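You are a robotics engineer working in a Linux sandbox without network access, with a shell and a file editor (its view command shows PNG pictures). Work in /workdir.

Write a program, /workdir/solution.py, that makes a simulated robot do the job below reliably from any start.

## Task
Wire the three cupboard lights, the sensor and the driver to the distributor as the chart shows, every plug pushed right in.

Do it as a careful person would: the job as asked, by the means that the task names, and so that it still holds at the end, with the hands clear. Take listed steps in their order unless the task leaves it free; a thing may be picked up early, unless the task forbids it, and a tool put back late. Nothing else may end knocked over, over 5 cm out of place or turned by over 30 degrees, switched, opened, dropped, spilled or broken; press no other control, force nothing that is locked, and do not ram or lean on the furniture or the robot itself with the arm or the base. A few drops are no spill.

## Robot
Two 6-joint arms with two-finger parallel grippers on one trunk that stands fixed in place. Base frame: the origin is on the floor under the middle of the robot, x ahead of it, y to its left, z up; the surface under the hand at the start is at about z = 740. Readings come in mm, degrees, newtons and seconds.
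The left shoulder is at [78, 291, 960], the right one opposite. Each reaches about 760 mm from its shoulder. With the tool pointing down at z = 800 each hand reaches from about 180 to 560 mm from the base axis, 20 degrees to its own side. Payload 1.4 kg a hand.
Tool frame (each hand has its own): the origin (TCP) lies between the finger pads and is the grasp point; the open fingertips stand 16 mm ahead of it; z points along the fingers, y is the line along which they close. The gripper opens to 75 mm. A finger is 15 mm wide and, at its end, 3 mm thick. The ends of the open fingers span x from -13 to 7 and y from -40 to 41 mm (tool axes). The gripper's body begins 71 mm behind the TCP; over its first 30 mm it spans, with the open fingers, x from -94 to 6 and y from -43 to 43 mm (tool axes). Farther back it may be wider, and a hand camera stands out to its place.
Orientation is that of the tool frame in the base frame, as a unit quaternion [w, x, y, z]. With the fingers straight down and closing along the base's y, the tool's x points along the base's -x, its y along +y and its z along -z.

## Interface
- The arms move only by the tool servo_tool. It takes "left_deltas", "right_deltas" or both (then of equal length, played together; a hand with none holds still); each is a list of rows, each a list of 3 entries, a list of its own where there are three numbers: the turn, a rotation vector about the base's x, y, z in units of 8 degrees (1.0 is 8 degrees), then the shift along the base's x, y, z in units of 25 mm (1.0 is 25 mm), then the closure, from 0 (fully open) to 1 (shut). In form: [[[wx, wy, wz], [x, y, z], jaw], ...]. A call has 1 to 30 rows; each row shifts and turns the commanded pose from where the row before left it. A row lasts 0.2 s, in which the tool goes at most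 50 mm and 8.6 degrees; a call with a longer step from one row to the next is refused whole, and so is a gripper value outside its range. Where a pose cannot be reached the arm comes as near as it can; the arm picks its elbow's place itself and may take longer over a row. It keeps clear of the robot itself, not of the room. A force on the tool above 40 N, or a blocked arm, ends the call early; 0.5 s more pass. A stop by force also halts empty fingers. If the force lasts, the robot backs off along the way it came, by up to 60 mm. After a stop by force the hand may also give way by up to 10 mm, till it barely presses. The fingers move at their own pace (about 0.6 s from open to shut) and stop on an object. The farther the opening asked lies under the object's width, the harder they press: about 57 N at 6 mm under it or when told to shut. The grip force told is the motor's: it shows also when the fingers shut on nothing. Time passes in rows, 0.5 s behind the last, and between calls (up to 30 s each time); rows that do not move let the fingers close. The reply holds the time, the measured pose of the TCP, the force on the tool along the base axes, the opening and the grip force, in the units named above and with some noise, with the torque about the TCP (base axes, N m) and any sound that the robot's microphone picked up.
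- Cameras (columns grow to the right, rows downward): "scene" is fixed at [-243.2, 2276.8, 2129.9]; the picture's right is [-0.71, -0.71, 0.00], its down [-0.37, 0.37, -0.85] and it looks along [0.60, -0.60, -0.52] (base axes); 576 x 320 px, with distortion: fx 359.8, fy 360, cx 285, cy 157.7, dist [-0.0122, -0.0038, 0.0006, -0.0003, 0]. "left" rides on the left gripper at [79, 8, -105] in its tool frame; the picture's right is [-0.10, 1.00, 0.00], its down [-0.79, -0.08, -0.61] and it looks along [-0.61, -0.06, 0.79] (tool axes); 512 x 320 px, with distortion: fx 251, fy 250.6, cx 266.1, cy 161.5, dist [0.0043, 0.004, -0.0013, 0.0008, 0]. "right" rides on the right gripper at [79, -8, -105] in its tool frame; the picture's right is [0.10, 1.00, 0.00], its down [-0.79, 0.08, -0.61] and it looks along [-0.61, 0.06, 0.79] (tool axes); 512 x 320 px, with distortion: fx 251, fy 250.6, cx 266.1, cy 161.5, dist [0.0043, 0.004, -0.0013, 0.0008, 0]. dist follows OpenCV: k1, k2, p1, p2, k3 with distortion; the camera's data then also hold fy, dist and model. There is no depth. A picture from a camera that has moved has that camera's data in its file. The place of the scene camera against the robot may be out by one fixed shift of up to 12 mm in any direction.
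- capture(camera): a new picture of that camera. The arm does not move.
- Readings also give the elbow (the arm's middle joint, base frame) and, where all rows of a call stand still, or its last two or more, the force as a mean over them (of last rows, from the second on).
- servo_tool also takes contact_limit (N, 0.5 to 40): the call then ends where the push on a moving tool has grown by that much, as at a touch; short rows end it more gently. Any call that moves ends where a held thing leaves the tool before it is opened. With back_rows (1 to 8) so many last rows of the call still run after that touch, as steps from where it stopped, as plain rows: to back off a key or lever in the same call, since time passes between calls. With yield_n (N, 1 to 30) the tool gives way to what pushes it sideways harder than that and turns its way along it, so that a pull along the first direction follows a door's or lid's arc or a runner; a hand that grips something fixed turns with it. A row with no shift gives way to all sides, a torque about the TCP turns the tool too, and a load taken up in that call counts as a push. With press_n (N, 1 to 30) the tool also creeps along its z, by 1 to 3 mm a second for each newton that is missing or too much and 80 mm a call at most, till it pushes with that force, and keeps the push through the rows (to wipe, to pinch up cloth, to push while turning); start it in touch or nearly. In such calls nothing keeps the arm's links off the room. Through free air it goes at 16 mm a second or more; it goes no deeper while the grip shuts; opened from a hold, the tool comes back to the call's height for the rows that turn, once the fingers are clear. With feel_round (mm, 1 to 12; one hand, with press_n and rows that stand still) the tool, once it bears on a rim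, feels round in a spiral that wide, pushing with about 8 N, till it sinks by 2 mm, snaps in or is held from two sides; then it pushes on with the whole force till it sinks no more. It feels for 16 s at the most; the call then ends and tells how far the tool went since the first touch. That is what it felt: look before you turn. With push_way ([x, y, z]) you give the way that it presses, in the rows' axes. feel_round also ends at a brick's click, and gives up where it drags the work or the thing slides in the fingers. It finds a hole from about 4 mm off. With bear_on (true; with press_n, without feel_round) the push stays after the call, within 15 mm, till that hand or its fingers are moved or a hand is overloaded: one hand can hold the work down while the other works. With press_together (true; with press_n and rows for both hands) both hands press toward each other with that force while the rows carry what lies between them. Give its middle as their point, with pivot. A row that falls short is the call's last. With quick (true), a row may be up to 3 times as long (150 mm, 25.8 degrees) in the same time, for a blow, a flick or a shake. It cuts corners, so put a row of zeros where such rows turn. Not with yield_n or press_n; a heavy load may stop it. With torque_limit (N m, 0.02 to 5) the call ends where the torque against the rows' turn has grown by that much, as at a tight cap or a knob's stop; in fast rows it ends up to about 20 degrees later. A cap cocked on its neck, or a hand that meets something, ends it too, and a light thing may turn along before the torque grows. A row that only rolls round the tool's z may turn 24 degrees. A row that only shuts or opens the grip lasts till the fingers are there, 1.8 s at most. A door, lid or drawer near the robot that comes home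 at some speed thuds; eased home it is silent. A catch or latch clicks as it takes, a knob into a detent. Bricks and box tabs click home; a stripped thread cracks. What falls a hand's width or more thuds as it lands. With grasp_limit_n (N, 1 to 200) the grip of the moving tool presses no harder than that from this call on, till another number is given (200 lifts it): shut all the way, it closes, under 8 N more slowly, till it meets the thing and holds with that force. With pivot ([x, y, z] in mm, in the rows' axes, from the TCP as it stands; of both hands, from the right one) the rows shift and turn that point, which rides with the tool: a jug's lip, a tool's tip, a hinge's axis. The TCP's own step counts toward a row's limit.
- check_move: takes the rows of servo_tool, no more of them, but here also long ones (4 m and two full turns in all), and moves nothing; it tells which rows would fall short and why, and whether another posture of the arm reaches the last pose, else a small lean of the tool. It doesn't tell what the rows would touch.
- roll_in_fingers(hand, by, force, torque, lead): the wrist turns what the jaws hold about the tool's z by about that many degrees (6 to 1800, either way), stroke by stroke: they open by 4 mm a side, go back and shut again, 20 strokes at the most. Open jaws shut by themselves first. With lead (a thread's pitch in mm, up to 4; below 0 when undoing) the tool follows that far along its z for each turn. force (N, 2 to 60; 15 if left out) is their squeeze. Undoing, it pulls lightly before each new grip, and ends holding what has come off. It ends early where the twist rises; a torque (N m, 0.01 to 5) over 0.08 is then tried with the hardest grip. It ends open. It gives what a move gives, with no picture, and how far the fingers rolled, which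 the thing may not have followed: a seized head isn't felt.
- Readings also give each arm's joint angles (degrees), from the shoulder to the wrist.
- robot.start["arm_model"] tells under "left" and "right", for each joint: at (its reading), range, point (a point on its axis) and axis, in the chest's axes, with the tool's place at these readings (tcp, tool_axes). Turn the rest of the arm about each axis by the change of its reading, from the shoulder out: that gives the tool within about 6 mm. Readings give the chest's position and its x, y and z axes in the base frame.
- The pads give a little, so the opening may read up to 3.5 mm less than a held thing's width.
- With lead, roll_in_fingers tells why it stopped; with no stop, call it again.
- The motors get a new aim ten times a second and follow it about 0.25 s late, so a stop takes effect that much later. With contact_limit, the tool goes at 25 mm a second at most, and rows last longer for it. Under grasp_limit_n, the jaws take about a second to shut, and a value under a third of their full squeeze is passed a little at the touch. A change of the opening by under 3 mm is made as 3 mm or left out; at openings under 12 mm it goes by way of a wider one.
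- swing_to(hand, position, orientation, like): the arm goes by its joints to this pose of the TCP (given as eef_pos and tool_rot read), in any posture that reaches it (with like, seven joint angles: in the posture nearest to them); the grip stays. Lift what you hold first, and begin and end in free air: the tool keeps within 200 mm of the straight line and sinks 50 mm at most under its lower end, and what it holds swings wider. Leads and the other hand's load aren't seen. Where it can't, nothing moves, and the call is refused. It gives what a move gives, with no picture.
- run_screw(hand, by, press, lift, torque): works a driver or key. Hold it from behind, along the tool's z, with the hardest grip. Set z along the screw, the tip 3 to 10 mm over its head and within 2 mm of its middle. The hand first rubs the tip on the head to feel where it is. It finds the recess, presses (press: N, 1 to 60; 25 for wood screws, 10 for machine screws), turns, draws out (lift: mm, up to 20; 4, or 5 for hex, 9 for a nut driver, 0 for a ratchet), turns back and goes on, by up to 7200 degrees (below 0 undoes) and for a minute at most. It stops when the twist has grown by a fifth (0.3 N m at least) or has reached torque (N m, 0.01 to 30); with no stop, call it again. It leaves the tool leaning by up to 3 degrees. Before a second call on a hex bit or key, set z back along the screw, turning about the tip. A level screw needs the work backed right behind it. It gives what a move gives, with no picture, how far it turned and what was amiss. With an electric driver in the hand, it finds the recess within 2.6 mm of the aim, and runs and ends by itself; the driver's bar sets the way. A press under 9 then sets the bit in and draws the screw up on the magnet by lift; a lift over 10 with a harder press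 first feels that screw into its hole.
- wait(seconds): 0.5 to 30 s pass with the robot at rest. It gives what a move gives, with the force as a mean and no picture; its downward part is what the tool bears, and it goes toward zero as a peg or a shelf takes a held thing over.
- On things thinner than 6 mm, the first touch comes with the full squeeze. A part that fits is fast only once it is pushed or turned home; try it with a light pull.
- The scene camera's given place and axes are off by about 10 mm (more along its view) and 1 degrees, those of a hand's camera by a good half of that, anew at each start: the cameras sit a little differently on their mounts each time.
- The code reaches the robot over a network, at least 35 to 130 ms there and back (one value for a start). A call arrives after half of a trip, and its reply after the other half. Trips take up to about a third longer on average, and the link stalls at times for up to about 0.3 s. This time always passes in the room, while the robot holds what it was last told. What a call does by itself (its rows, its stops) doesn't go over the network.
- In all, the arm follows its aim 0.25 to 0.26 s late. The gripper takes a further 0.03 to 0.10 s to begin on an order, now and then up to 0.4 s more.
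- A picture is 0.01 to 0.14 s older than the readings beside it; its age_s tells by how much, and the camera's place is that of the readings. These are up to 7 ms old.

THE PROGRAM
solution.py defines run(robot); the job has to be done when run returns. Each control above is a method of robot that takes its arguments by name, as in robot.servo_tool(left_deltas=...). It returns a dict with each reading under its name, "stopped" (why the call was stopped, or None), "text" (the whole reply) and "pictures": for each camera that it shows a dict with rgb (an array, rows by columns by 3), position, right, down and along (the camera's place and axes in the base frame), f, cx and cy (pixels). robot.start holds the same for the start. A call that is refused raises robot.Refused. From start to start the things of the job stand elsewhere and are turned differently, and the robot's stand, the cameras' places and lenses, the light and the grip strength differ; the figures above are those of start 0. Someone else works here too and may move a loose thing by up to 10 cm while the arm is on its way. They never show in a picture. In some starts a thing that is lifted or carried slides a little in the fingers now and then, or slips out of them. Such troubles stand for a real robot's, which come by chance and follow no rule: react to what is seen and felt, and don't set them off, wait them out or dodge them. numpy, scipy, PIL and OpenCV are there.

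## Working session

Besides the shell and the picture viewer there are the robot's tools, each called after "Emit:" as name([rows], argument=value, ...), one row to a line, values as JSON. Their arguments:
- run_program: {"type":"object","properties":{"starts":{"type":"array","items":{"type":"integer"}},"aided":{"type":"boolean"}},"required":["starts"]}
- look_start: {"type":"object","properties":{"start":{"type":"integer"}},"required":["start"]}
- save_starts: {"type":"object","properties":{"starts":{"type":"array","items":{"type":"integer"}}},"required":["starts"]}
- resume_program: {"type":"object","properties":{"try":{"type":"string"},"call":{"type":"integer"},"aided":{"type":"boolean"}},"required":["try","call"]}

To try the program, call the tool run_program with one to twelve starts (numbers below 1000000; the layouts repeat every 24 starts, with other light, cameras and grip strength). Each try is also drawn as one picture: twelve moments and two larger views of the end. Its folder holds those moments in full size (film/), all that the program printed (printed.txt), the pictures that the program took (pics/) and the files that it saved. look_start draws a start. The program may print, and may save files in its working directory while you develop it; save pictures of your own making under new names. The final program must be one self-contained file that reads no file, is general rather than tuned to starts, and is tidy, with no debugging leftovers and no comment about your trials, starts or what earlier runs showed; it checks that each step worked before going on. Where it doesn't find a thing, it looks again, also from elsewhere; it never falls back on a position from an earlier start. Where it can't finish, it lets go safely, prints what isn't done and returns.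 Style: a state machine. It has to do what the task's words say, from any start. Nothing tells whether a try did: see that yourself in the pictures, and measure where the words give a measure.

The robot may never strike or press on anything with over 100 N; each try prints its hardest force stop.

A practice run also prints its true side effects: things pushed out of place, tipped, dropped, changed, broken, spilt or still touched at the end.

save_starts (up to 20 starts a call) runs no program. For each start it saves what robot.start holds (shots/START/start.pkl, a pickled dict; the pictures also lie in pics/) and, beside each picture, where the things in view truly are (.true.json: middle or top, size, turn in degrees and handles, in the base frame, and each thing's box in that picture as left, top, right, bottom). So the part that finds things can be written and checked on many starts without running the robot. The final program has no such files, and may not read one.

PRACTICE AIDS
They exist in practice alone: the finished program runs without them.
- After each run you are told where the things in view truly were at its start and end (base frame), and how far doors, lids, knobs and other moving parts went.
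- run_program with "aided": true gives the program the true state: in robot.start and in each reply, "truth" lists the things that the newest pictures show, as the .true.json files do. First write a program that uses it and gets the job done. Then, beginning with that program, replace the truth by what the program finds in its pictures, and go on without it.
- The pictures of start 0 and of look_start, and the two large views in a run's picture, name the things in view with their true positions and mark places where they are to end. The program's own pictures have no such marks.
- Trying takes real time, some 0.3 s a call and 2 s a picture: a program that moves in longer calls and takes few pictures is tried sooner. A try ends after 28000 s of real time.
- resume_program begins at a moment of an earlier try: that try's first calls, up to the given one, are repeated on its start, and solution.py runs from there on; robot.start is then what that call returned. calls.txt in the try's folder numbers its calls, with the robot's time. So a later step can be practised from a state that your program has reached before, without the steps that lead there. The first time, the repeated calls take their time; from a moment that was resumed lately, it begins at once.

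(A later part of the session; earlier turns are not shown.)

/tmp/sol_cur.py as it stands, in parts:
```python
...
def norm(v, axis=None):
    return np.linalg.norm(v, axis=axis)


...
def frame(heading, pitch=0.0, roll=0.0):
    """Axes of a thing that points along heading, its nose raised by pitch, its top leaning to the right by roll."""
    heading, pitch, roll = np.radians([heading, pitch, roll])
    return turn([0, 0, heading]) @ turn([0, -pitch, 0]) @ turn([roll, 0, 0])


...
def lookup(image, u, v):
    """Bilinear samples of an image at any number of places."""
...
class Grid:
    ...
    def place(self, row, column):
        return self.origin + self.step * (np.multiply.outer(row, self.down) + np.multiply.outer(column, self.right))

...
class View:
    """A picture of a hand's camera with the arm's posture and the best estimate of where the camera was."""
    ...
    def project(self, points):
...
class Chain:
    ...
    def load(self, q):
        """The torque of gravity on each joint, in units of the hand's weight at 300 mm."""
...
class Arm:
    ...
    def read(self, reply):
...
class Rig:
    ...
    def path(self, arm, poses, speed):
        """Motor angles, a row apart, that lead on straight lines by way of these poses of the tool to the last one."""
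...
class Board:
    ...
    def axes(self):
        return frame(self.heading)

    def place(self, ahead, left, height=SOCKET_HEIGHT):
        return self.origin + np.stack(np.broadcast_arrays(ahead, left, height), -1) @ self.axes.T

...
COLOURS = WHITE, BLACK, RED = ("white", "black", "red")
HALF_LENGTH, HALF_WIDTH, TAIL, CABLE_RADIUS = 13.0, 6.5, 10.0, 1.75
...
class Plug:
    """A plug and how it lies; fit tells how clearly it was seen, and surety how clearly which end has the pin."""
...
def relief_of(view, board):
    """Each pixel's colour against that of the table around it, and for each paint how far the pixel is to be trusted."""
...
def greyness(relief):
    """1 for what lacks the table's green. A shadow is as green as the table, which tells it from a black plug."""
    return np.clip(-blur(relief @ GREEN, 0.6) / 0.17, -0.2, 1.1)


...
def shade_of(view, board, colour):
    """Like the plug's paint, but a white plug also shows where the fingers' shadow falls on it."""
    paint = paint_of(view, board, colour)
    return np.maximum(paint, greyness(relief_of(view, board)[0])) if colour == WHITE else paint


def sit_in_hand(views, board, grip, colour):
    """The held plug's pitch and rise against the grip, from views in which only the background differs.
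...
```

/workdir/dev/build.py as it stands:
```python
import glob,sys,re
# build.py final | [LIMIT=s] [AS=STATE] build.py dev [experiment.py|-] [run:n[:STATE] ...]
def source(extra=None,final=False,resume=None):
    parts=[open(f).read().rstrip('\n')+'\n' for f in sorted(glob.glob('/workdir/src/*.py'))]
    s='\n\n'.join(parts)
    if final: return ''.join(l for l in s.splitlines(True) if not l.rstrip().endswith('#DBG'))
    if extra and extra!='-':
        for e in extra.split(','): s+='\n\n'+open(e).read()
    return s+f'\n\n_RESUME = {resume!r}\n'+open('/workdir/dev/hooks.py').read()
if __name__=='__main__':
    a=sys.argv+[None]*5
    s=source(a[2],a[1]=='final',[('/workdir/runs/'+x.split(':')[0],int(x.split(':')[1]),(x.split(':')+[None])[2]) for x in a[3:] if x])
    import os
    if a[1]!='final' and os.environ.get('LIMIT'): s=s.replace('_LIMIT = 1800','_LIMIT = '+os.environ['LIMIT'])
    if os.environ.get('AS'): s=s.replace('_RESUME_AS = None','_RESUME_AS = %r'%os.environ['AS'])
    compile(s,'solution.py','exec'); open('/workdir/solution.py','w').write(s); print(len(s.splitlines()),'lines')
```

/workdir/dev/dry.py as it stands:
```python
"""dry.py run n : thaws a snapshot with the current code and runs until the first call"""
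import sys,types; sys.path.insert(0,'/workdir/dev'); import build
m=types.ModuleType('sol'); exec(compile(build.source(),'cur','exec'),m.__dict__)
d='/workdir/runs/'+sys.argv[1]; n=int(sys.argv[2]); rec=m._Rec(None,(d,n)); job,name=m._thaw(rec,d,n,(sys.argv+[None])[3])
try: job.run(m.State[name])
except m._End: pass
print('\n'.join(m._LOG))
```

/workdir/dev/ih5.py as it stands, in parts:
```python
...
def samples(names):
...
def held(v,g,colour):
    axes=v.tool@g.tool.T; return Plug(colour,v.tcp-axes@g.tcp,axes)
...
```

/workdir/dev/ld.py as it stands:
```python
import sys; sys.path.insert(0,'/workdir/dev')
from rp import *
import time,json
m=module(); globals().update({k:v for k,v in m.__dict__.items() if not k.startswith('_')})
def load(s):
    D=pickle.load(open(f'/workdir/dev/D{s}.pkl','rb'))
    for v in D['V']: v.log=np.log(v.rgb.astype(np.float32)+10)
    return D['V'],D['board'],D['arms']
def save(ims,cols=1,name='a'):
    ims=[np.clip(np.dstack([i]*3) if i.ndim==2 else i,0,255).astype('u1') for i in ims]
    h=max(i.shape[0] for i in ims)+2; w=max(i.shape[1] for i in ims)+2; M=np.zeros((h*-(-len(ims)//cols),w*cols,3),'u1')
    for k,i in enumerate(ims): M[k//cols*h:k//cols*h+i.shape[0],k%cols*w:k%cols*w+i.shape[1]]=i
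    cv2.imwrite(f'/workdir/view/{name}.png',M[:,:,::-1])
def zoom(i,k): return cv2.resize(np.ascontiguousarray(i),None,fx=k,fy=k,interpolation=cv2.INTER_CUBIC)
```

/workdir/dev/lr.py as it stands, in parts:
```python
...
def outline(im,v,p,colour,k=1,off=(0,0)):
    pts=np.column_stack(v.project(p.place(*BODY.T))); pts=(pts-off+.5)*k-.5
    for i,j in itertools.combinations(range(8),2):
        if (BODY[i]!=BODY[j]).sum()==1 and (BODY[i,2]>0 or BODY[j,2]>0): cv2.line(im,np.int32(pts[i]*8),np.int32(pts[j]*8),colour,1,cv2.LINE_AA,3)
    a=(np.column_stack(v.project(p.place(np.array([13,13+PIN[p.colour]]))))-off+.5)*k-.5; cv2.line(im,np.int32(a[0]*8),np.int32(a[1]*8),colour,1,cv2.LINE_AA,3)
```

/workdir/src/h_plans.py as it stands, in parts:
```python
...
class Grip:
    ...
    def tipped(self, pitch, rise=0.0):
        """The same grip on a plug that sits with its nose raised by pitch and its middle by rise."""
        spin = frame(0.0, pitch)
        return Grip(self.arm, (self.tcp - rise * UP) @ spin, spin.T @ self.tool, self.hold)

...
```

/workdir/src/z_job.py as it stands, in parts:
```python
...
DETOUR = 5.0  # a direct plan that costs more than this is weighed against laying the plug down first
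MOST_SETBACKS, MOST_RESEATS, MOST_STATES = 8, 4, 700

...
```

```bash
cd /workdir; cat dev/ih5.py
```

```text
"""ih5.py RUN.. : in-hand pairs with the fitted outline; samples() for tuning"""
exec(open('/workdir/dev/lr.py').read())
def samples(names):
    for n in names:
        R=Run(n)
        for i,l in enumerate(R.log):
            if '] plan ' in l: colour=l.split('] plan ')[1].split()[0]
            if '] in hand' in l:
                k=int(l[1:].split()[0]); x=np.array(list(map(float,l.split('|')[1].split())))
                ks=sorted(j for j in R.D['views'] if j<=k)[-2:]; V=[R.view(j) for j in ks]
                after=[]
                for t in R.log[i+1:]:
                    if '== ' in t and 'INSERT' not in t: break
                    after.append(t)
                yield R,k,colour,V,Grip(V[0].arm,x[:3],x[3:].reshape(3,3),BODY_HOLDS[0]),after
def held(v,g,colour):
    axes=v.tool@g.tool.T; return Plug(colour,v.tcp-axes@g.tcp,axes)
def crop(v,p0,img,k,draw=()):
    u,w=map(int,v.project(p0.place(-3.0))); off=(u-20,w-30)
    im=np.ascontiguousarray(zoom(img[w-30:w+32,u-20:u+20].astype('f4'),k).clip(0,255).astype('u1'))
    for q,col in draw:
        for x,z in ((13,6.5),(-13,6.5),(-13,-6.5)):
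            for ys in ((-10,-7),(7,10)):
                a=(np.column_stack(v.project(q.place(np.array([x,x]),np.array(ys),z)))-off+.5)*k-.5; cv2.line(im,np.int32(a[0]*8),np.int32(a[1]*8),col,1,cv2.LINE_AA,3)
    return np.ascontiguousarray(im[::-1,::-1])
if __name__=='__main__':
    out=[]; K=float(os.environ.get('K',4)); pick=os.environ.get('C')
    for R,k,colour,V,g,after in samples(sys.argv[1:]):
        if pick and colour not in pick and str(k) not in pick.split(','): continue
        pitch,rise=sit_in_hand(V,R.board,g,colour); p0=held(V[0],g,colour); p1=held(V[0],g.tipped(pitch,rise),colour)
        paint=np.min([shade_of(v,R.board,colour) for v in V],0)
        ims=[crop(V[0],p0,255*(v.rgb/255)**.6,K,[(p1,(255,255,0))]) for v in V]+[crop(V[0],p0,np.dstack([paint*200+30]*3),K,[(p1,(255,255,0))])]
        cv2.putText(ims[0],f"{R.name[-3:]} {k}",(2,12),0,.4,(255,255,0)); cv2.putText(ims[2],f"{pitch:.0f} {rise:.1f} {'ok' if any('snap' in t for t in after) else 'X'}",(2,12),0,.4,(0,255,255))
        out.append(np.hstack(ims))
    a=int(os.environ.get('A',0)); save(out[a:a+int(os.environ.get('M',20))],int(1500//out[0].shape[1]),'b')
```

```bash
cd /workdir; K=4 C=black M=18 python3 dev/ih5.py 028_start121 028_start124 028_start128 028_start140 028_start126
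```

```text
(no output)
```

View /workdir/view/b.png

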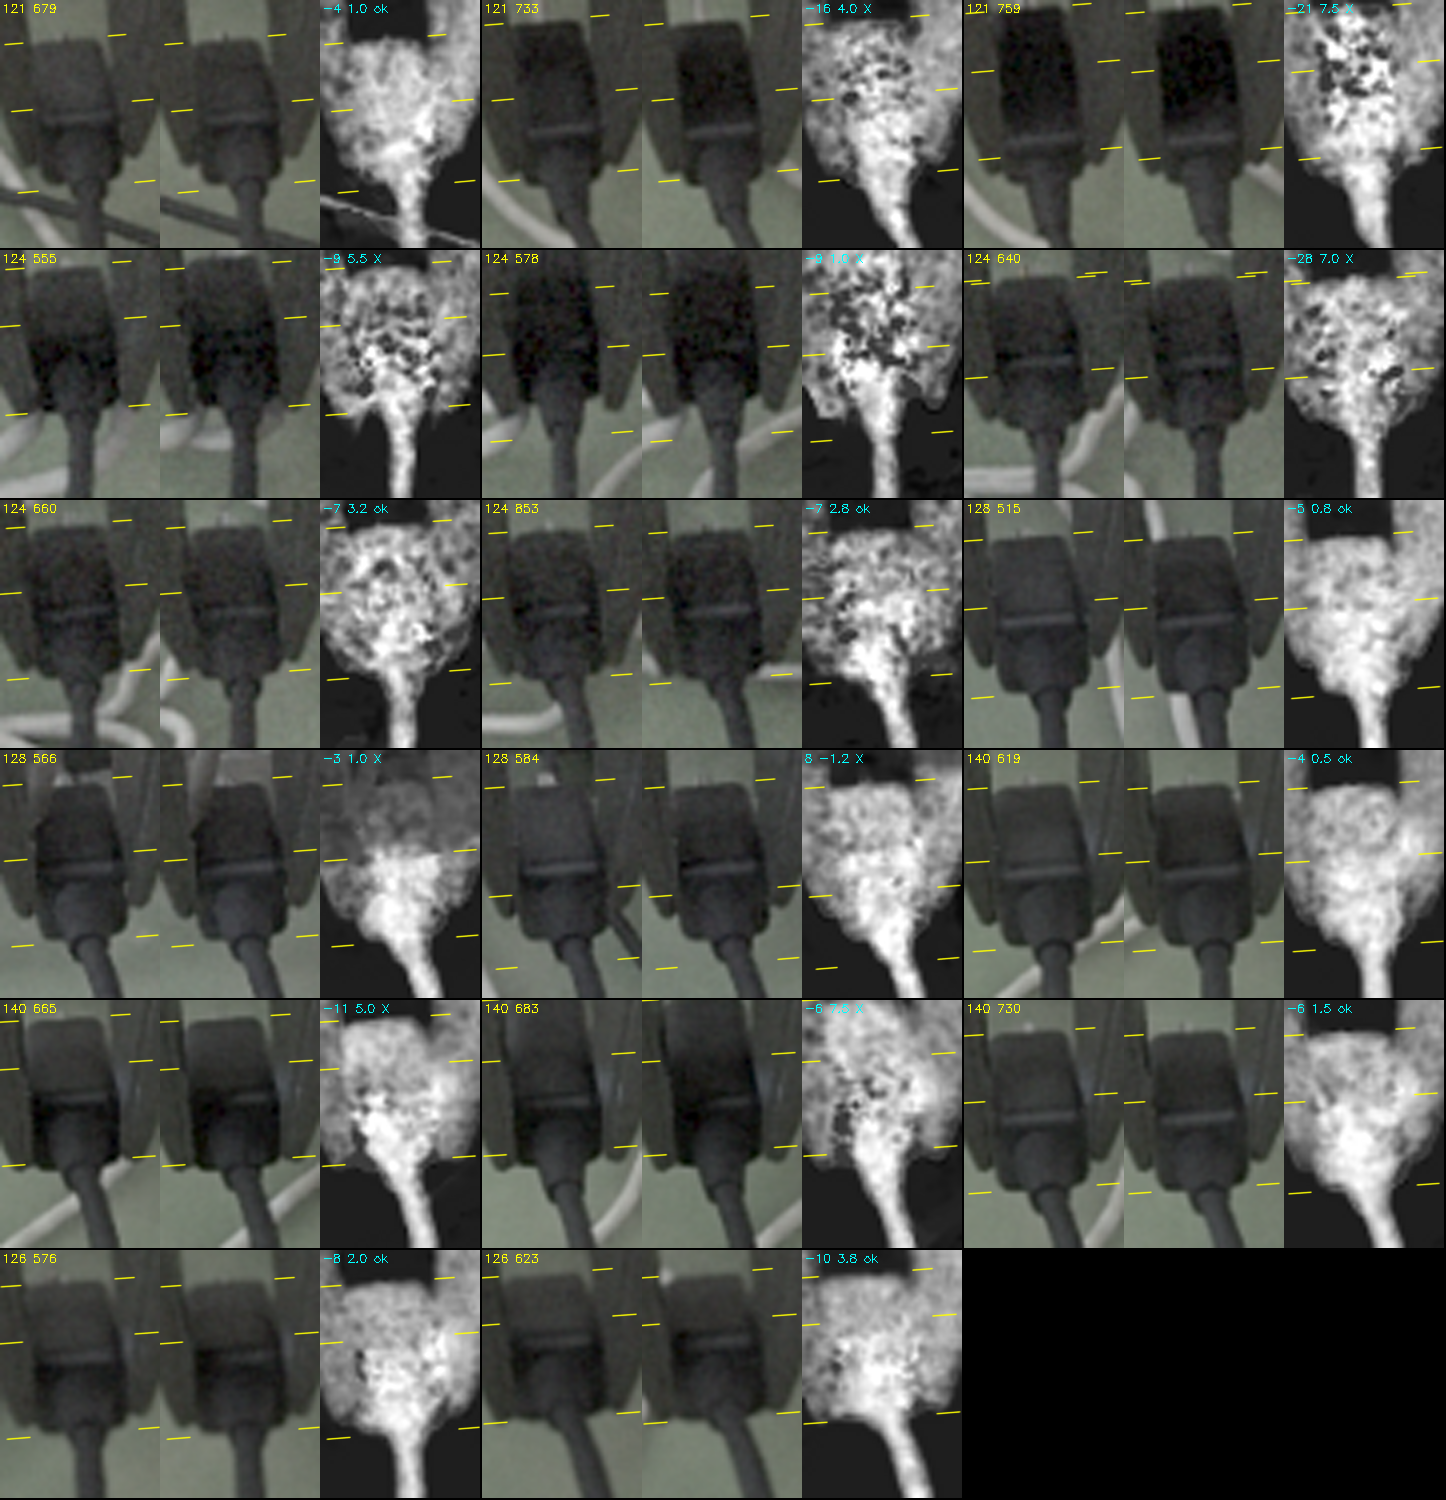

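```bash
cd /workdir; cat > dev/ih6.py <<'E'
"""ih6.py RUN:call.. : large in-hand crops with the fitted wire frame"""
exec(open('/workdir/dev/ih5.py').read().split("if __name__")[0])
out=[]; K=float(os.environ.get('K',7))
for a in sys.argv[1:]:
    n,c=a.split(':')
    for R,k,colour,V,g,after in samples([n]):
        if k!=int(c): continue
        pitch,rise=sit_in_hand(V,R.board,g,colour); p0=held(V[0],g,colour); p1=held(V[0],g.tipped(pitch,rise),colour)
        v=V[0]; u,w=map(int,v.project(p0.place(-3.0))); off=(u-26,w-36)
        img=(V[0].rgb/2.+V[1].rgb/2.); img=255*np.clip(img/(150 if colour==BLACK else 255),0,1)**.6
        im=np.ascontiguousarray(zoom(img[w-36:w+36,u-26:u+26].astype('f4'),K).clip(0,255).astype('u1')); im2=im.copy()
        outline(im2,v,p1,(255,255,0),K,off); im=np.ascontiguousarray(np.vstack([im[::-1,::-1],im2[::-1,::-1]]))
        cv2.putText(im,f"{n[-3:]} {k} {pitch:.0f} {rise:.1f}",(2,14),0,.5,(0,255,255)); out.append(im)
        print(a,g.tcp.round(1),np.degrees(np.arctan2(g.tool[0,2],-g.tool[2,2])).round(1),((v.eye-p0.centre)@p0.axes).round())
save(out,4,'b')
E
python3 dev/ih6.py 028_start121:679 028_start121:733 028_start121:759 028_start140:683
```

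```text
028_start121:679 [-9.3  0.  13.7] 26.0 [-135.   11.   77.]
028_start121:733 [-5.2  0.  13.6] 10.2 [-109.   11.  108.]
028_start121:759 [-5.2  0.  13.6] 10.2 [-109.   11.  108.]
028_start140:683 [-10.2   0.   14.1] 26.1 [-125.    5.   72.]
```

View /workdir/view/b.png

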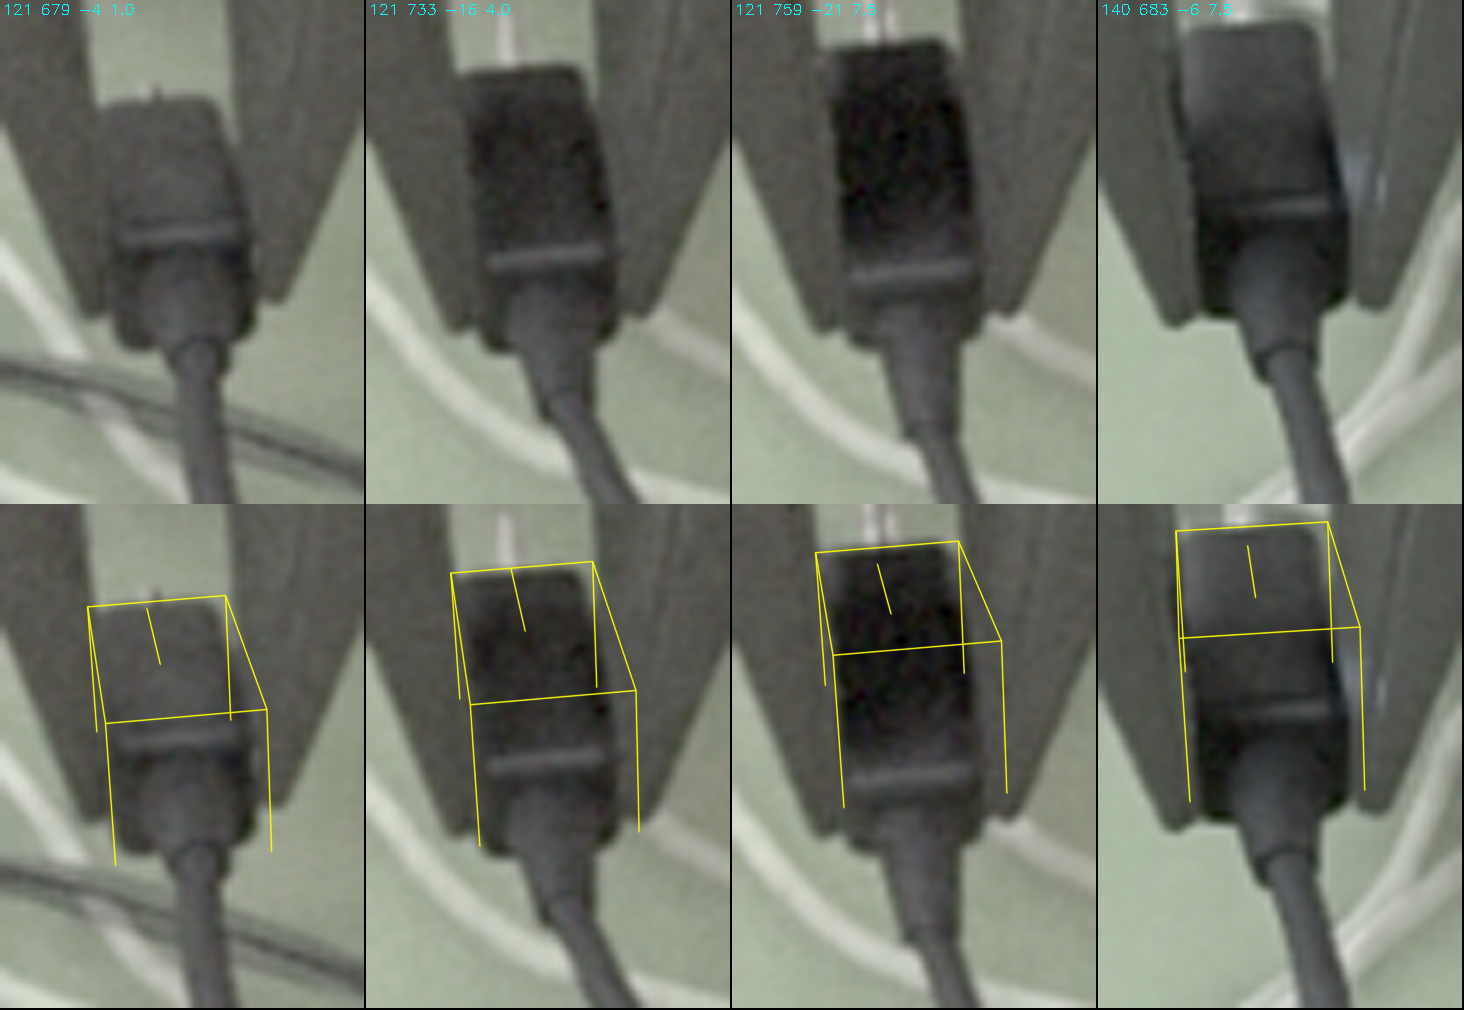

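```bash
cd /workdir; grep -h "in hand" runs/028_start124/log.txt runs/028_start138/log.txt runs/028_start120/log.txt | cut -c1-50 | tr '\n' ';'; K=5 python3 dev/ih6.py 028_start124:478 028_start124:500 028_start120:218 028_start120:235 $(grep "in hand" runs/028_start138/log.txt | sed -E 's/^\[([0-9]+).*/028_start138:\1/' | sed -n '1p;9p') >/dev/null; python3 - <<'E'
import cv2,numpy as np
im=cv2.imread('/workdir/view/b.png'); h=im.shape[0]//2
top,bot=im[:h],im[h:]; w=im.shape[1]//2
cv2.imwrite('/workdir/view/b.png',np.hstack([top,bot[:,:w]]))
E
```

```text
[142 234s] in hand -5.0 3.25 0.49 1.03 12.0 | -9.2;[195 322s] in hand -2.0 2.75 0.47 0.99 12.0 | -8.9;[277 466s] in hand -2.0 1.5 0.34 0.9 12.0 | -11.19;[329 547s] in hand -5.0 2.0 0.41 0.93 12.0 | -10.2;[420 705s] in hand -7.0 4.0 0.44 0.84 12.2 | -6.76;[478 796s] in hand -2.0 3.5 0.19 0.46 12.2 | -4.98;[500 829s] in hand -11.0 1.75 0.21 0.53 12.0 | -4.;[555 927s] in hand -9.0 5.5 0.52 1.17 12.2 | -9.65;[578 960s] in hand -9.0 1.0 0.14 0.53 12.2 | -9.65;[640 1081s] in hand -28.0 7.0 0.65 1.4 12.2 | -9.3;[660 1112s] in hand -7.0 3.25 0.64 1.33 12.0 | -9.;[853 1404s] in hand -7.0 2.75 0.56 1.39 12.0 | -10;[899 1476s] in hand -8.0 5.5 0.49 1.48 16.9 | -7.7;[138 214s] in hand 0.0 0.5 0.48 0.98 12.2 | -11.26;[189 291s] in hand -1.0 1.25 0.49 1.03 12.2 | -10.;[239 378s] in hand -1.0 1.0 0.45 1.01 12.2 | -8.96;[320 509s] in hand -4.0 0.75 0.38 0.74 11.9 | -9.4;[394 638s] in hand -2.0 0.75 0.41 0.86 11.9 | -9.2;[438 705s] in hand -1.0 0.75 0.48 0.95 12.2 | -9.4;[487 778s] in hand -7.0 1.25 0.56 1.18 12.2 | -9.2;[534 851s] in hand -3.0 2.0 0.53 1.03 12.2 | -9.31;[577 915s] in hand -6.0 0.0 0.81 1.78 11.9 | -9.72;[218 366s] in hand -1.0 1.75 0.5 1.02 12.2 | -10.8;[235 392s] in hand -4.0 1.25 0.52 1.09 12.2 | -10.;[286 475s] in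 hand -1.0 1.75 0.6 1.26 12.2 | -10.4;[338 560s] in hand 0.0 0.5 0.53 1.08 12.2 | -9.169;
```

View /workdir/view/b.png

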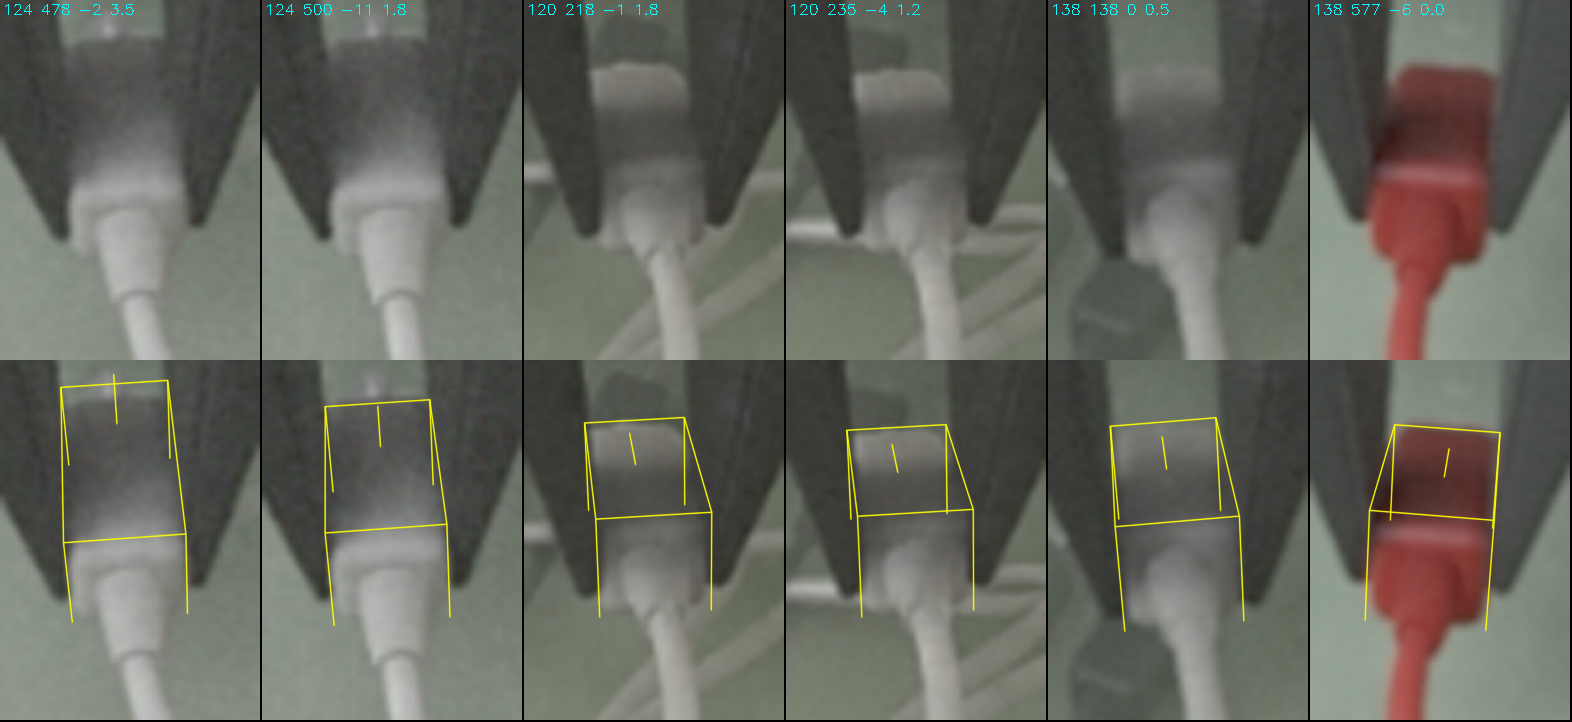

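```bash
cd /workdir; cat > dev/ih7.py <<'E'
"""ih7.py : strips along the held plug, aligned on the fitted rear top edge"""
exec(open('/workdir/dev/ih5.py').read().split("if __name__")[0])
import glob
names=sorted(os.path.basename(d) for d in glob.glob('/workdir/runs/028_start*')+glob.glob('/workdir/runs/025_start*')+glob.glob('/workdir/runs/03[0-9]_start*'))
S=[]
for R,k,colour,V,g,after in samples(names):
    v=V[0]; p0=held(v,g,colour); pitch,rise=sit_in_hand(V,R.board,g,colour)
    paint=np.min([shade_of(x,R.board,colour) for x in V],0)
    for x in V: x.arm=None if False else x.arm
    u,w=map(int,v.project(p0.place(-3.0)))
    S.append(dict(name=R.name,k=k,colour=colour,eye=(v.eye-p0.centre)@p0.axes,p0=(p0.centre,p0.axes),cam=(v.eye,v.axes,v.lens,v.dist),gap=v.gap,off=(u-40,w-50),
      rgb=[x.rgb[w-50:w+50,u-40:u+40].copy() for x in V],paint=paint[w-50:w+50,u-40:u+40].copy(),
      paints=[paints(x,R.board)[w-50:w+50,u-40:u+40].copy() for x in V],grey=[greyness(relief_of(x,R.board)[0])[w-50:w+50,u-40:u+40].copy() for x in V],
      fit=(pitch,rise),ok=any('snap' in t for t in after),after=after,tcp=g.tcp,tool=g.tool))
pickle.dump(S,open('/workdir/dev/inhand.pkl','wb')); print(len(S),[s['rgb'][0].shape for s in S if s['rgb'][0].shape!=(100,80,3)])
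E
python3 dev/ih7.py
cat > dev/ih8.py <<'E'
exec(open('/workdir/dev/lr.py').read())
S=pickle.load(open('/workdir/dev/inhand.pkl','rb'))
def cam(s):
    v=View.__new__(View); v.eye,v.axes,lens,v.dist=s['cam']; v.lens=lens.copy(); v.lens[:2,2]-=s['off']; v.gap=s['gap']; return v
def posed(s,pitch,rise):
    p0=Plug(s['colour'],*s['p0']); return Plug(s['colour'],p0.place(0,0,rise),p0.axes@frame(0,pitch))
if __name__=='__main__':
  rows=[]
  for col in COLOURS:
    out=[]
    for s in sorted([s for s in S if s['colour']==col],key=lambda s:(not s['ok'],s['name'],s['k'])):
        v=cam(s); p=posed(s,*s['fit']); e=p.place(-13,0,6.5); ray=(e-v.eye)/norm(e-v.eye); up=np.cross(ray,p.axes[:,1])
        t,y=np.meshgrid(np.arange(18,-24,-.25),np.arange(-4.5,4.6,.5),indexing='ij'); pts=e+t[...,None]*up+y[...,None]*p.axes[:,1]
        L=np.log(np.mean(s['rgb'],0).astype('f4').mean(2)+5); a=lookup(L,*v.project(pts)).mean(1)
        r=a-ndimage.gaussian_filter1d(a,7); im=np.clip(128+r*900,0,255)[:,None].repeat(9,1); im=np.dstack([im]*3)
        im[:4]=(0,255,0) if s['ok'] else (255,0,0); im[72,:2]=(255,255,0); out.append(im)
    out=np.hstack(out)
    for a in range(0,out.shape[1],1500): rows.append(np.pad(out[:,a:a+1500],((0,4),(0,1500-out[:,a:a+1500].shape[1]),(0,0))))
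  cv2.imwrite('/workdir/view/b.png',np.vstack(rows)[:,:,::-1].astype('u1'))
E
python3 dev/ih8.py
```

```text
207 []
```

View /workdir/view/b.png

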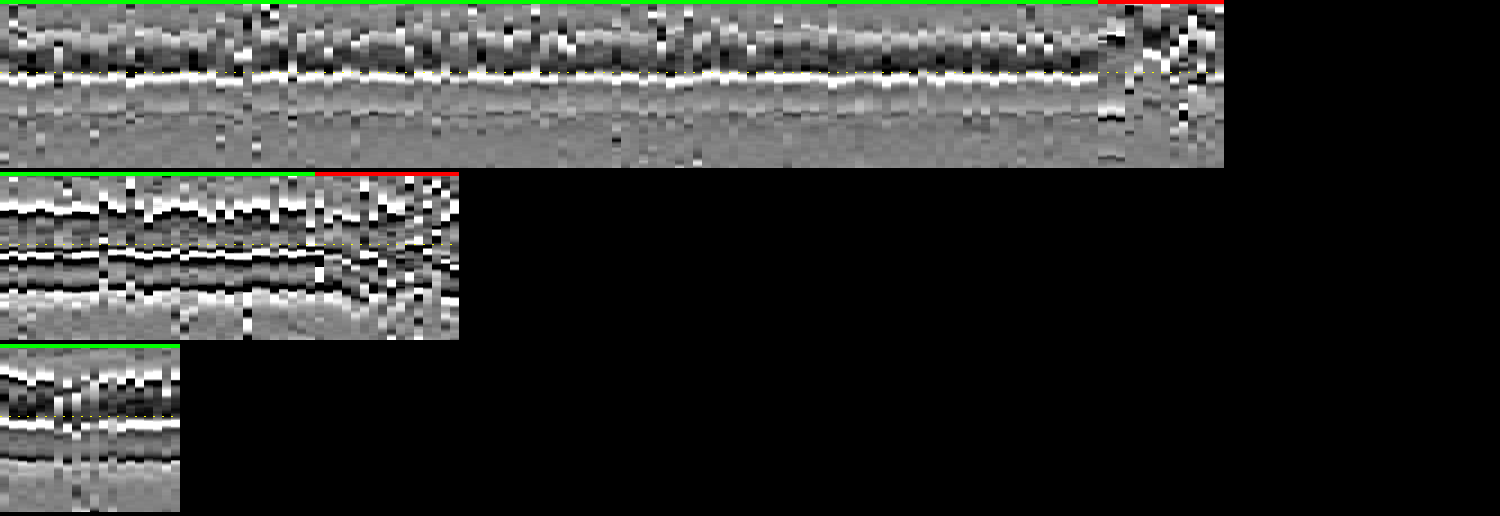

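```bash
cd /workdir; ls shots | tr '\n' ' '; f=$(ls shots/*/*.true.json shots/*/pics/*.true.json 2>/dev/null | head -1); echo $f; python3 - <<'E'
import json,glob,numpy as np,collections
seen={}
for f in glob.glob('/workdir/shots/**/*.true.json',recursive=True):
    d=json.load(open(f)); T=d if isinstance(d,list) else d.get('things',d)
    st=f.split('/')[3]
    for t in (T if isinstance(T,list) else T.values()):
        if 'plug' in json.dumps(t)[:120].lower(): seen[st,json.dumps(t)[:60]]=t
print(len(seen))
for k,t in list(seen.items())[:12]: print(k[0],json.dumps(t)[:230])
E
```

```text
0 1 10 11 12 13 14 15 16 17 18 19 2 20 21 22 23 24 25 26 27 28 29 3 30 31 32 33 34 35 4 5 6 7 8 9 shots/0/pics/000_left.true.json
313
3 {"name": "white plug", "centre": [303.0, 369.0, 746.0], "size": [13.0, 13.0, 46.0], "yaw": -87.0, "tilt": 90, "foot_top_z": [740.0, 753.0], "box": [423, 12, 464, 27]}
3 {"name": "white plug", "centre": [275.0, -102.0, 746.0], "size": [13.0, 13.0, 46.0], "yaw": 76.0, "tilt": 90, "foot_top_z": [740.0, 753.0], "box": [69, 38, 103, 52]}
3 {"name": "white plug", "centre": [340.0, 379.0, 746.0], "size": [13.0, 13.0, 46.0], "yaw": -101.0, "tilt": 90, "foot_top_z": [740.0, 753.0], "box": [424, 42, 462, 56]}
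3 {"name": "white plug", "centre": [323.0, -93.0, 746.0], "size": [13.0, 13.0, 46.0], "yaw": 68.0, "tilt": 90, "foot_top_z": [740.0, 753.0], "box": [95, 73, 126, 85]}
3 {"name": "white plug", "centre": [371.0, 381.0, 746.0], "size": [13.0, 13.0, 46.0], "yaw": -111.0, "tilt": 90, "foot_top_z": [740.0, 753.0], "box": [419, 65, 455, 79]}
3 {"name": "white plug", "centre": [373.0, -92.0, 746.0], "size": [13.0, 13.0, 46.0], "yaw": 73.0, "tilt": 90, "foot_top_z": [740.0, 753.0], "box": [113, 103, 141, 114]}
3 {"name": "black plug", "centre": [457.0, 299.0, 746.0], "size": [13.0, 13.0, 51.0], "yaw": -109.0, "tilt": 90, "foot_top_z": [740.0, 753.0], "box": [359, 124, 385, 135]}
3 {"name": "black plug", "centre": [472.0, -8.0, 746.0], "size": [13.0, 13.0, 51.0], "yaw": 104.0, "tilt": 90, "foot_top_z": [740.0, 753.0], "box": [183, 148, 195, 157]}
3 {"name": "red plug", "centre": [312.0, -223.0, 746.0], "size": [13.0, 13.0, 46.0], "yaw": 51.0, "tilt": 90, "foot_top_z": [740.0, 753.0], "box": [17, 67, 34, 96]}
23 {"name": "white plug", "centre": [314.0, 384.0, 746.0], "size": [13.0, 13.0, 46.0], "yaw": -85.0, "tilt": 90, "foot_top_z": [740.0, 753.0], "box": [447, 26, 490, 42]}
23 {"name": "white plug", "centre": [310.0, -88.0, 746.0], "size": [13.0, 13.0, 46.0], "yaw": 79.0, "tilt": 90, "foot_top_z": [740.0, 753.0], "box": [81, 63, 116, 76]}
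23 {"name": "white plug", "centre": [432.0, 375.0, 746.0], "size": [13.0, 13.0, 46.0], "yaw": -95.0, "tilt": 90, "foot_top_z": [740.0, 753.0], "box": [413, 113, 446, 126]}
```

```bash
cd /workdir; python3 - <<'E'
import json,glob,numpy as np,collections
seen={}
for f in glob.glob('/workdir/shots/**/*.true.json',recursive=True):
    d=json.load(open(f)); T=d if isinstance(d,list) else d.get('things',d)
    st=f.split('/')[3]
    for t in (T if isinstance(T,list) else T.values()):
        if 'plug' in json.dumps(t)[:120].lower(): seen[st,json.dumps(t)[:60]]=t
C=collections.Counter((t['name'],t.get('tilt'),tuple(t.get('foot_top_z',())),tuple(t['size'])) for t in seen.values())
for k,v in sorted(C.items(),key=str): print(k,v)
E
```

```text
('black plug', 89, (740.0, 754.0), (13.0, 13.0, 51.0)) 4
('black plug', 90, (740.0, 753.0), (13.0, 13.0, 51.0)) 67
('red plug', 90, (740.0, 753.0), (13.0, 13.0, 46.0)) 36
('white plug', 88, (740.0, 754.0), (13.0, 13.0, 46.0)) 2
('white plug', 89, (740.0, 754.0), (13.0, 13.0, 46.0)) 1
('white plug', 90, (740.0, 753.0), (13.0, 13.0, 46.0)) 202
('white plug', 92, (742.0, 758.0), (13.0, 13.0, 46.0)) 1
```

```bash
cd /workdir; cat > dev/ih9.py <<'E'
exec(open('/workdir/dev/ih8.py').read().split("if __name__")[0])
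def gauge(s,inset=0.4,eps=1.0,w=0.8,prior=0.03,droop=4.0,cap=0.25,full=False):
    view=cam(s); plug=Plug(s['colour'],*s['p0']); paint=s['paint']; light=np.log(np.mean(s['rgb'],0).astype('f4').mean(2)+10)
    eye=complex(*((view.eye-plug.centre)@plug.axes)[::2])
    pitch,rise=[each.ravel() for each in np.meshgrid(np.arange(-25.0,31.0),np.arange(-5.0,8.0,0.25))]
    lefts=np.arange(-4.5,4.6,1.0)
    height=np.full(len(lefts),HALF_WIDTH) if view.gap<15.0 else math.sqrt(2.0)*HALF_WIDTH-np.abs(lefts)
    corners=np.array([along*(HALF_LENGTH-inset)+1j*up*(height-inset) for along in (-1,1) for up in (-1,1)])
    rays=corners*np.exp(1j*np.radians(pitch))[:,None,None]+1j*rise[:,None,None]-eye
    def shade(image,edge,offset):
        p=eye+edge*(1.0+1j*offset/np.abs(edge)); return lookup(image,*view.project(plug.place(p.real,lefts,p.imag)))
    def steps(way):
        edge=np.take_along_axis(rays,(way*np.angle(-rays/eye)).argmax(1)[:,None],1)[:,0]
        return shade(paint,edge,-way)-shade(paint,edge,way)
    a,b,c=[shade(light,rays[:,1],-eps+o) for o in (2.2,0,-2.2)]
    ridge=(np.minimum((b-a).mean(1),cap)+np.minimum((b-c).mean(1),cap))/cap/2
    parts=np.array([steps(1).mean(1),np.sort(steps(-1),1)[:,-3:].mean(1),ridge])
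    fit=parts[0]+parts[1]+w*ridge
    best=(fit-prior*(((pitch+droop)/10.0)**2+((rise+pitch/5.0-height.max()+HALF_WIDTH)/2.5)**2)).argmax()
    return pitch[best],rise[best],parts[:,best]
if __name__=='__main__':
  for kw in (dict(inset=.4,eps=.7),dict(inset=.7,eps=.5),dict(inset=1.,eps=.3)):
    print(kw)
    for col in COLOURS:
        A=np.array([(*s['fit'],*(g:=gauge(s,**kw))[:2],*g[2]) for s in S if s['colour']==col and s['ok'] and s['gap']<15])
        print(' ',col,len(A),np.median(A,0).round(2),'spread',(1.48*np.median(abs(A-np.median(A,0)),0)).round(2))
  for s in S:
    g=gauge(s,inset=.7,eps=.5)
    if not s['ok'] or abs(g[0]-s['fit'][0])>9: print(s['name'][-3:],s['k'],s['colour'],s['gap'],s['ok'],*s['fit'],'->',g[0],g[1],g[2].round(2))
E
python3 dev/ih9.py
```

```text
{'inset': 0.4, 'eps': 0.7}
  white 122 [-1.    1.    0.    0.75  0.45  0.48  0.67] spread [1.48 1.11 1.48 1.11 0.06 0.12 0.11]
  black 35 [-7.    1.25 -3.    1.    0.6   0.52  0.98] spread [1.48 1.11 1.48 1.11 0.05 0.11 0.03]
  red 19 [-6.    0.75 -4.    0.5   0.85  0.86  1.  ] spread [1.48 0.37 1.48 1.11 0.08 0.08 0.  ]
{'inset': 0.7, 'eps': 0.5}
  white 122 [-1.    1.    2.    0.75  0.45  0.49  0.67] spread [1.48 1.11 1.48 1.11 0.06 0.11 0.12]
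  black 35 [-7.    1.25 -2.    1.25  0.6   0.59  0.98] spread [1.48 1.11 1.48 1.11 0.06 0.09 0.03]
  red 19 [-6.    0.75 -2.    0.75  0.86  0.96  1.  ] spread [1.48 0.37 1.48 1.11 0.08 0.03 0.  ]
{'inset': 1.0, 'eps': 0.3}
  white 122 [-1.    1.    3.    0.75  0.44  0.48  0.67] spread [1.48 1.11 1.48 1.11 0.06 0.1  0.12]
  black 35 [-7.    1.25  0.    1.25  0.6   0.64  1.  ] spread [1.48 1.11 1.48 1.11 0.06 0.1  0.  ]
  red 19 [-6.    0.75 -1.    0.75  0.86  0.98  1.  ] spread [1.48 0.37 1.48 1.11 0.08 0.02 0.  ]
100 542 white 12.2 False -21.0 7.0 -> -2.0 0.75 [0.11 0.28 1.  ]
100 568 white 11.9 False -17.0 6.25 -> 7.0 2.25 [0.15 0.21 0.91]
100 590 white 11.9 False -20.0 5.75 -> -4.0 -1.5 [0.19 0.21 0.9 ]
100 615 white 11.9 False -5.0 0.5 -> 1.0 0.0 [0.15 0.31 0.88]
100 822 black 11.9 False -5.0 1.25 -> 14.0 -1.25 [0.56 0.48 1.  ]
101 145 white 11.8 True -3.0 0.75 -> -15.0 3.75 [0.49 0.15 0.92]
105 501 black 11.9 True -6.0 0.75 -> -24.0 6.25 [0.24 0.52 0.91]
110 255 white 12.2 False 5.0 -1.25 -> 1.0 -1.0 [0.19 0.29 0.9 ]
110 391 white 12.0 False 14.0 -0.75 -> 1.0 1.5 [0.39 0.28 0.68]
110 414 white 12.0 False 11.0 -1.0 -> 0.0 1.25 [0.35 0.26 0.69]
111 338 white 12.0 False 4.0 1.5 -> -6.0 0.0 [0.08 0.3  0.96]
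112 544 black 11.7 False -7.0 3.25 -> -14.0 5.0 [0.54 0.25 0.4 ]
112 561 black 11.7 False -1.0 4.5 -> -9.0 6.75 [0.6  0.26 0.28]
112 581 black 11.7 False -4.0 5.0 -> 5.0 3.75 [0.5  0.38 0.63]
112 596 black 11.7 False -5.0 5.75 -> 8.0 3.75 [0.64 0.32 0.33]
112 736 black 12.0 False -10.0 2.5 -> -5.0 2.25 [0.61 0.44 1.  ]
112 929 red 12.2 True -4.0 0.75 -> -20.0 5.75 [0.   0.   0.74]
113 340 white 12.2 False -4.0 4.0 -> -1.0 4.0 [0.36 0.58 0.92]
113 357 white 11.8 False -11.0 4.75 -> -11.0 4.5 [0.05 1.05 0.22]
113 379 white 11.8 False -5.0 1.5 -> -6.0 2.0 [0.18 0.37 0.24]
113 409 white 12.2 False 1.0 4.5 -> -4.0 5.75 [0.14 0.14 1.  ]
113 712 black 11.8 False -5.0 0.75 -> 0.0 0.25 [0.67 0.49 0.94]
120 218 white 12.2 False -1.0 1.75 -> 2.0 1.75 [0.5  0.51 0.45]
121 733 black 12.0 False -16.0 4.0 -> -2.0 2.0 [0.42 0.32 1.  ]
121 759 black 12.0 False -21.0 7.5 -> 1.0 3.0 [0.37 0.34 1.  ]
124 478 white 12.2 False -2.0 3.5 -> -1.0 2.75 [0.13 0.27 0.83]
124 555 black 12.2 False -9.0 5.5 -> -8.0 5.5 [0.51 0.56 0.02]
124 578 black 12.2 False -9.0 1.0 -> 8.0 7.75 [0.6  0.28 0.41]
124 640 black 12.2 False -28.0 7.0 -> 0.0 2.0 [0.6 0.5 1. ]
128 566 black 12.2 False -3.0 1.0 -> 0.0 1.0 [0.14 0.67 1.  ]
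128 584 black 11.9 False 8.0 -1.25 -> 0.0 0.5 [0.69 0.48 1.  ]
140 665 black 12.2 False -11.0 5.0 -> -10.0 5.0 [0.66 0.65 0.18]
140 683 black 11.9 False -6.0 7.5 -> 7.0 5.5 [0.64 0.33 0.69]
141 239 white 12.1 True -1.0 1.0 -> -15.0 4.5 [0.49 0.1  1.  ]
```

```bash
cd /workdir; sed -i 's/MOST_SETBACKS, MOST_RESEATS, MOST_STATES = 8,/MOST_SETBACKS, MOST_RESEATS, MOST_STATES = 12,/' src/z_job.py; LIMIT=2000 python3 dev/build.py dev - && python3 -c "import solution"
sed -i 's/^    for end in job.wiring.ends: end.__dict__ = .*/&\n    for end in job.wiring.ends: end.failures = end.failures if isinstance(end.failures, list) else []/' dev/hooks.py; LIMIT=2000 python3 dev/build.py dev - ; python3 dev/dry.py 028_start124 735 | tail -3 | cut -c1-200
```

```text
2272 lines
2273 lines
[735 1228s] == RECOVER
```

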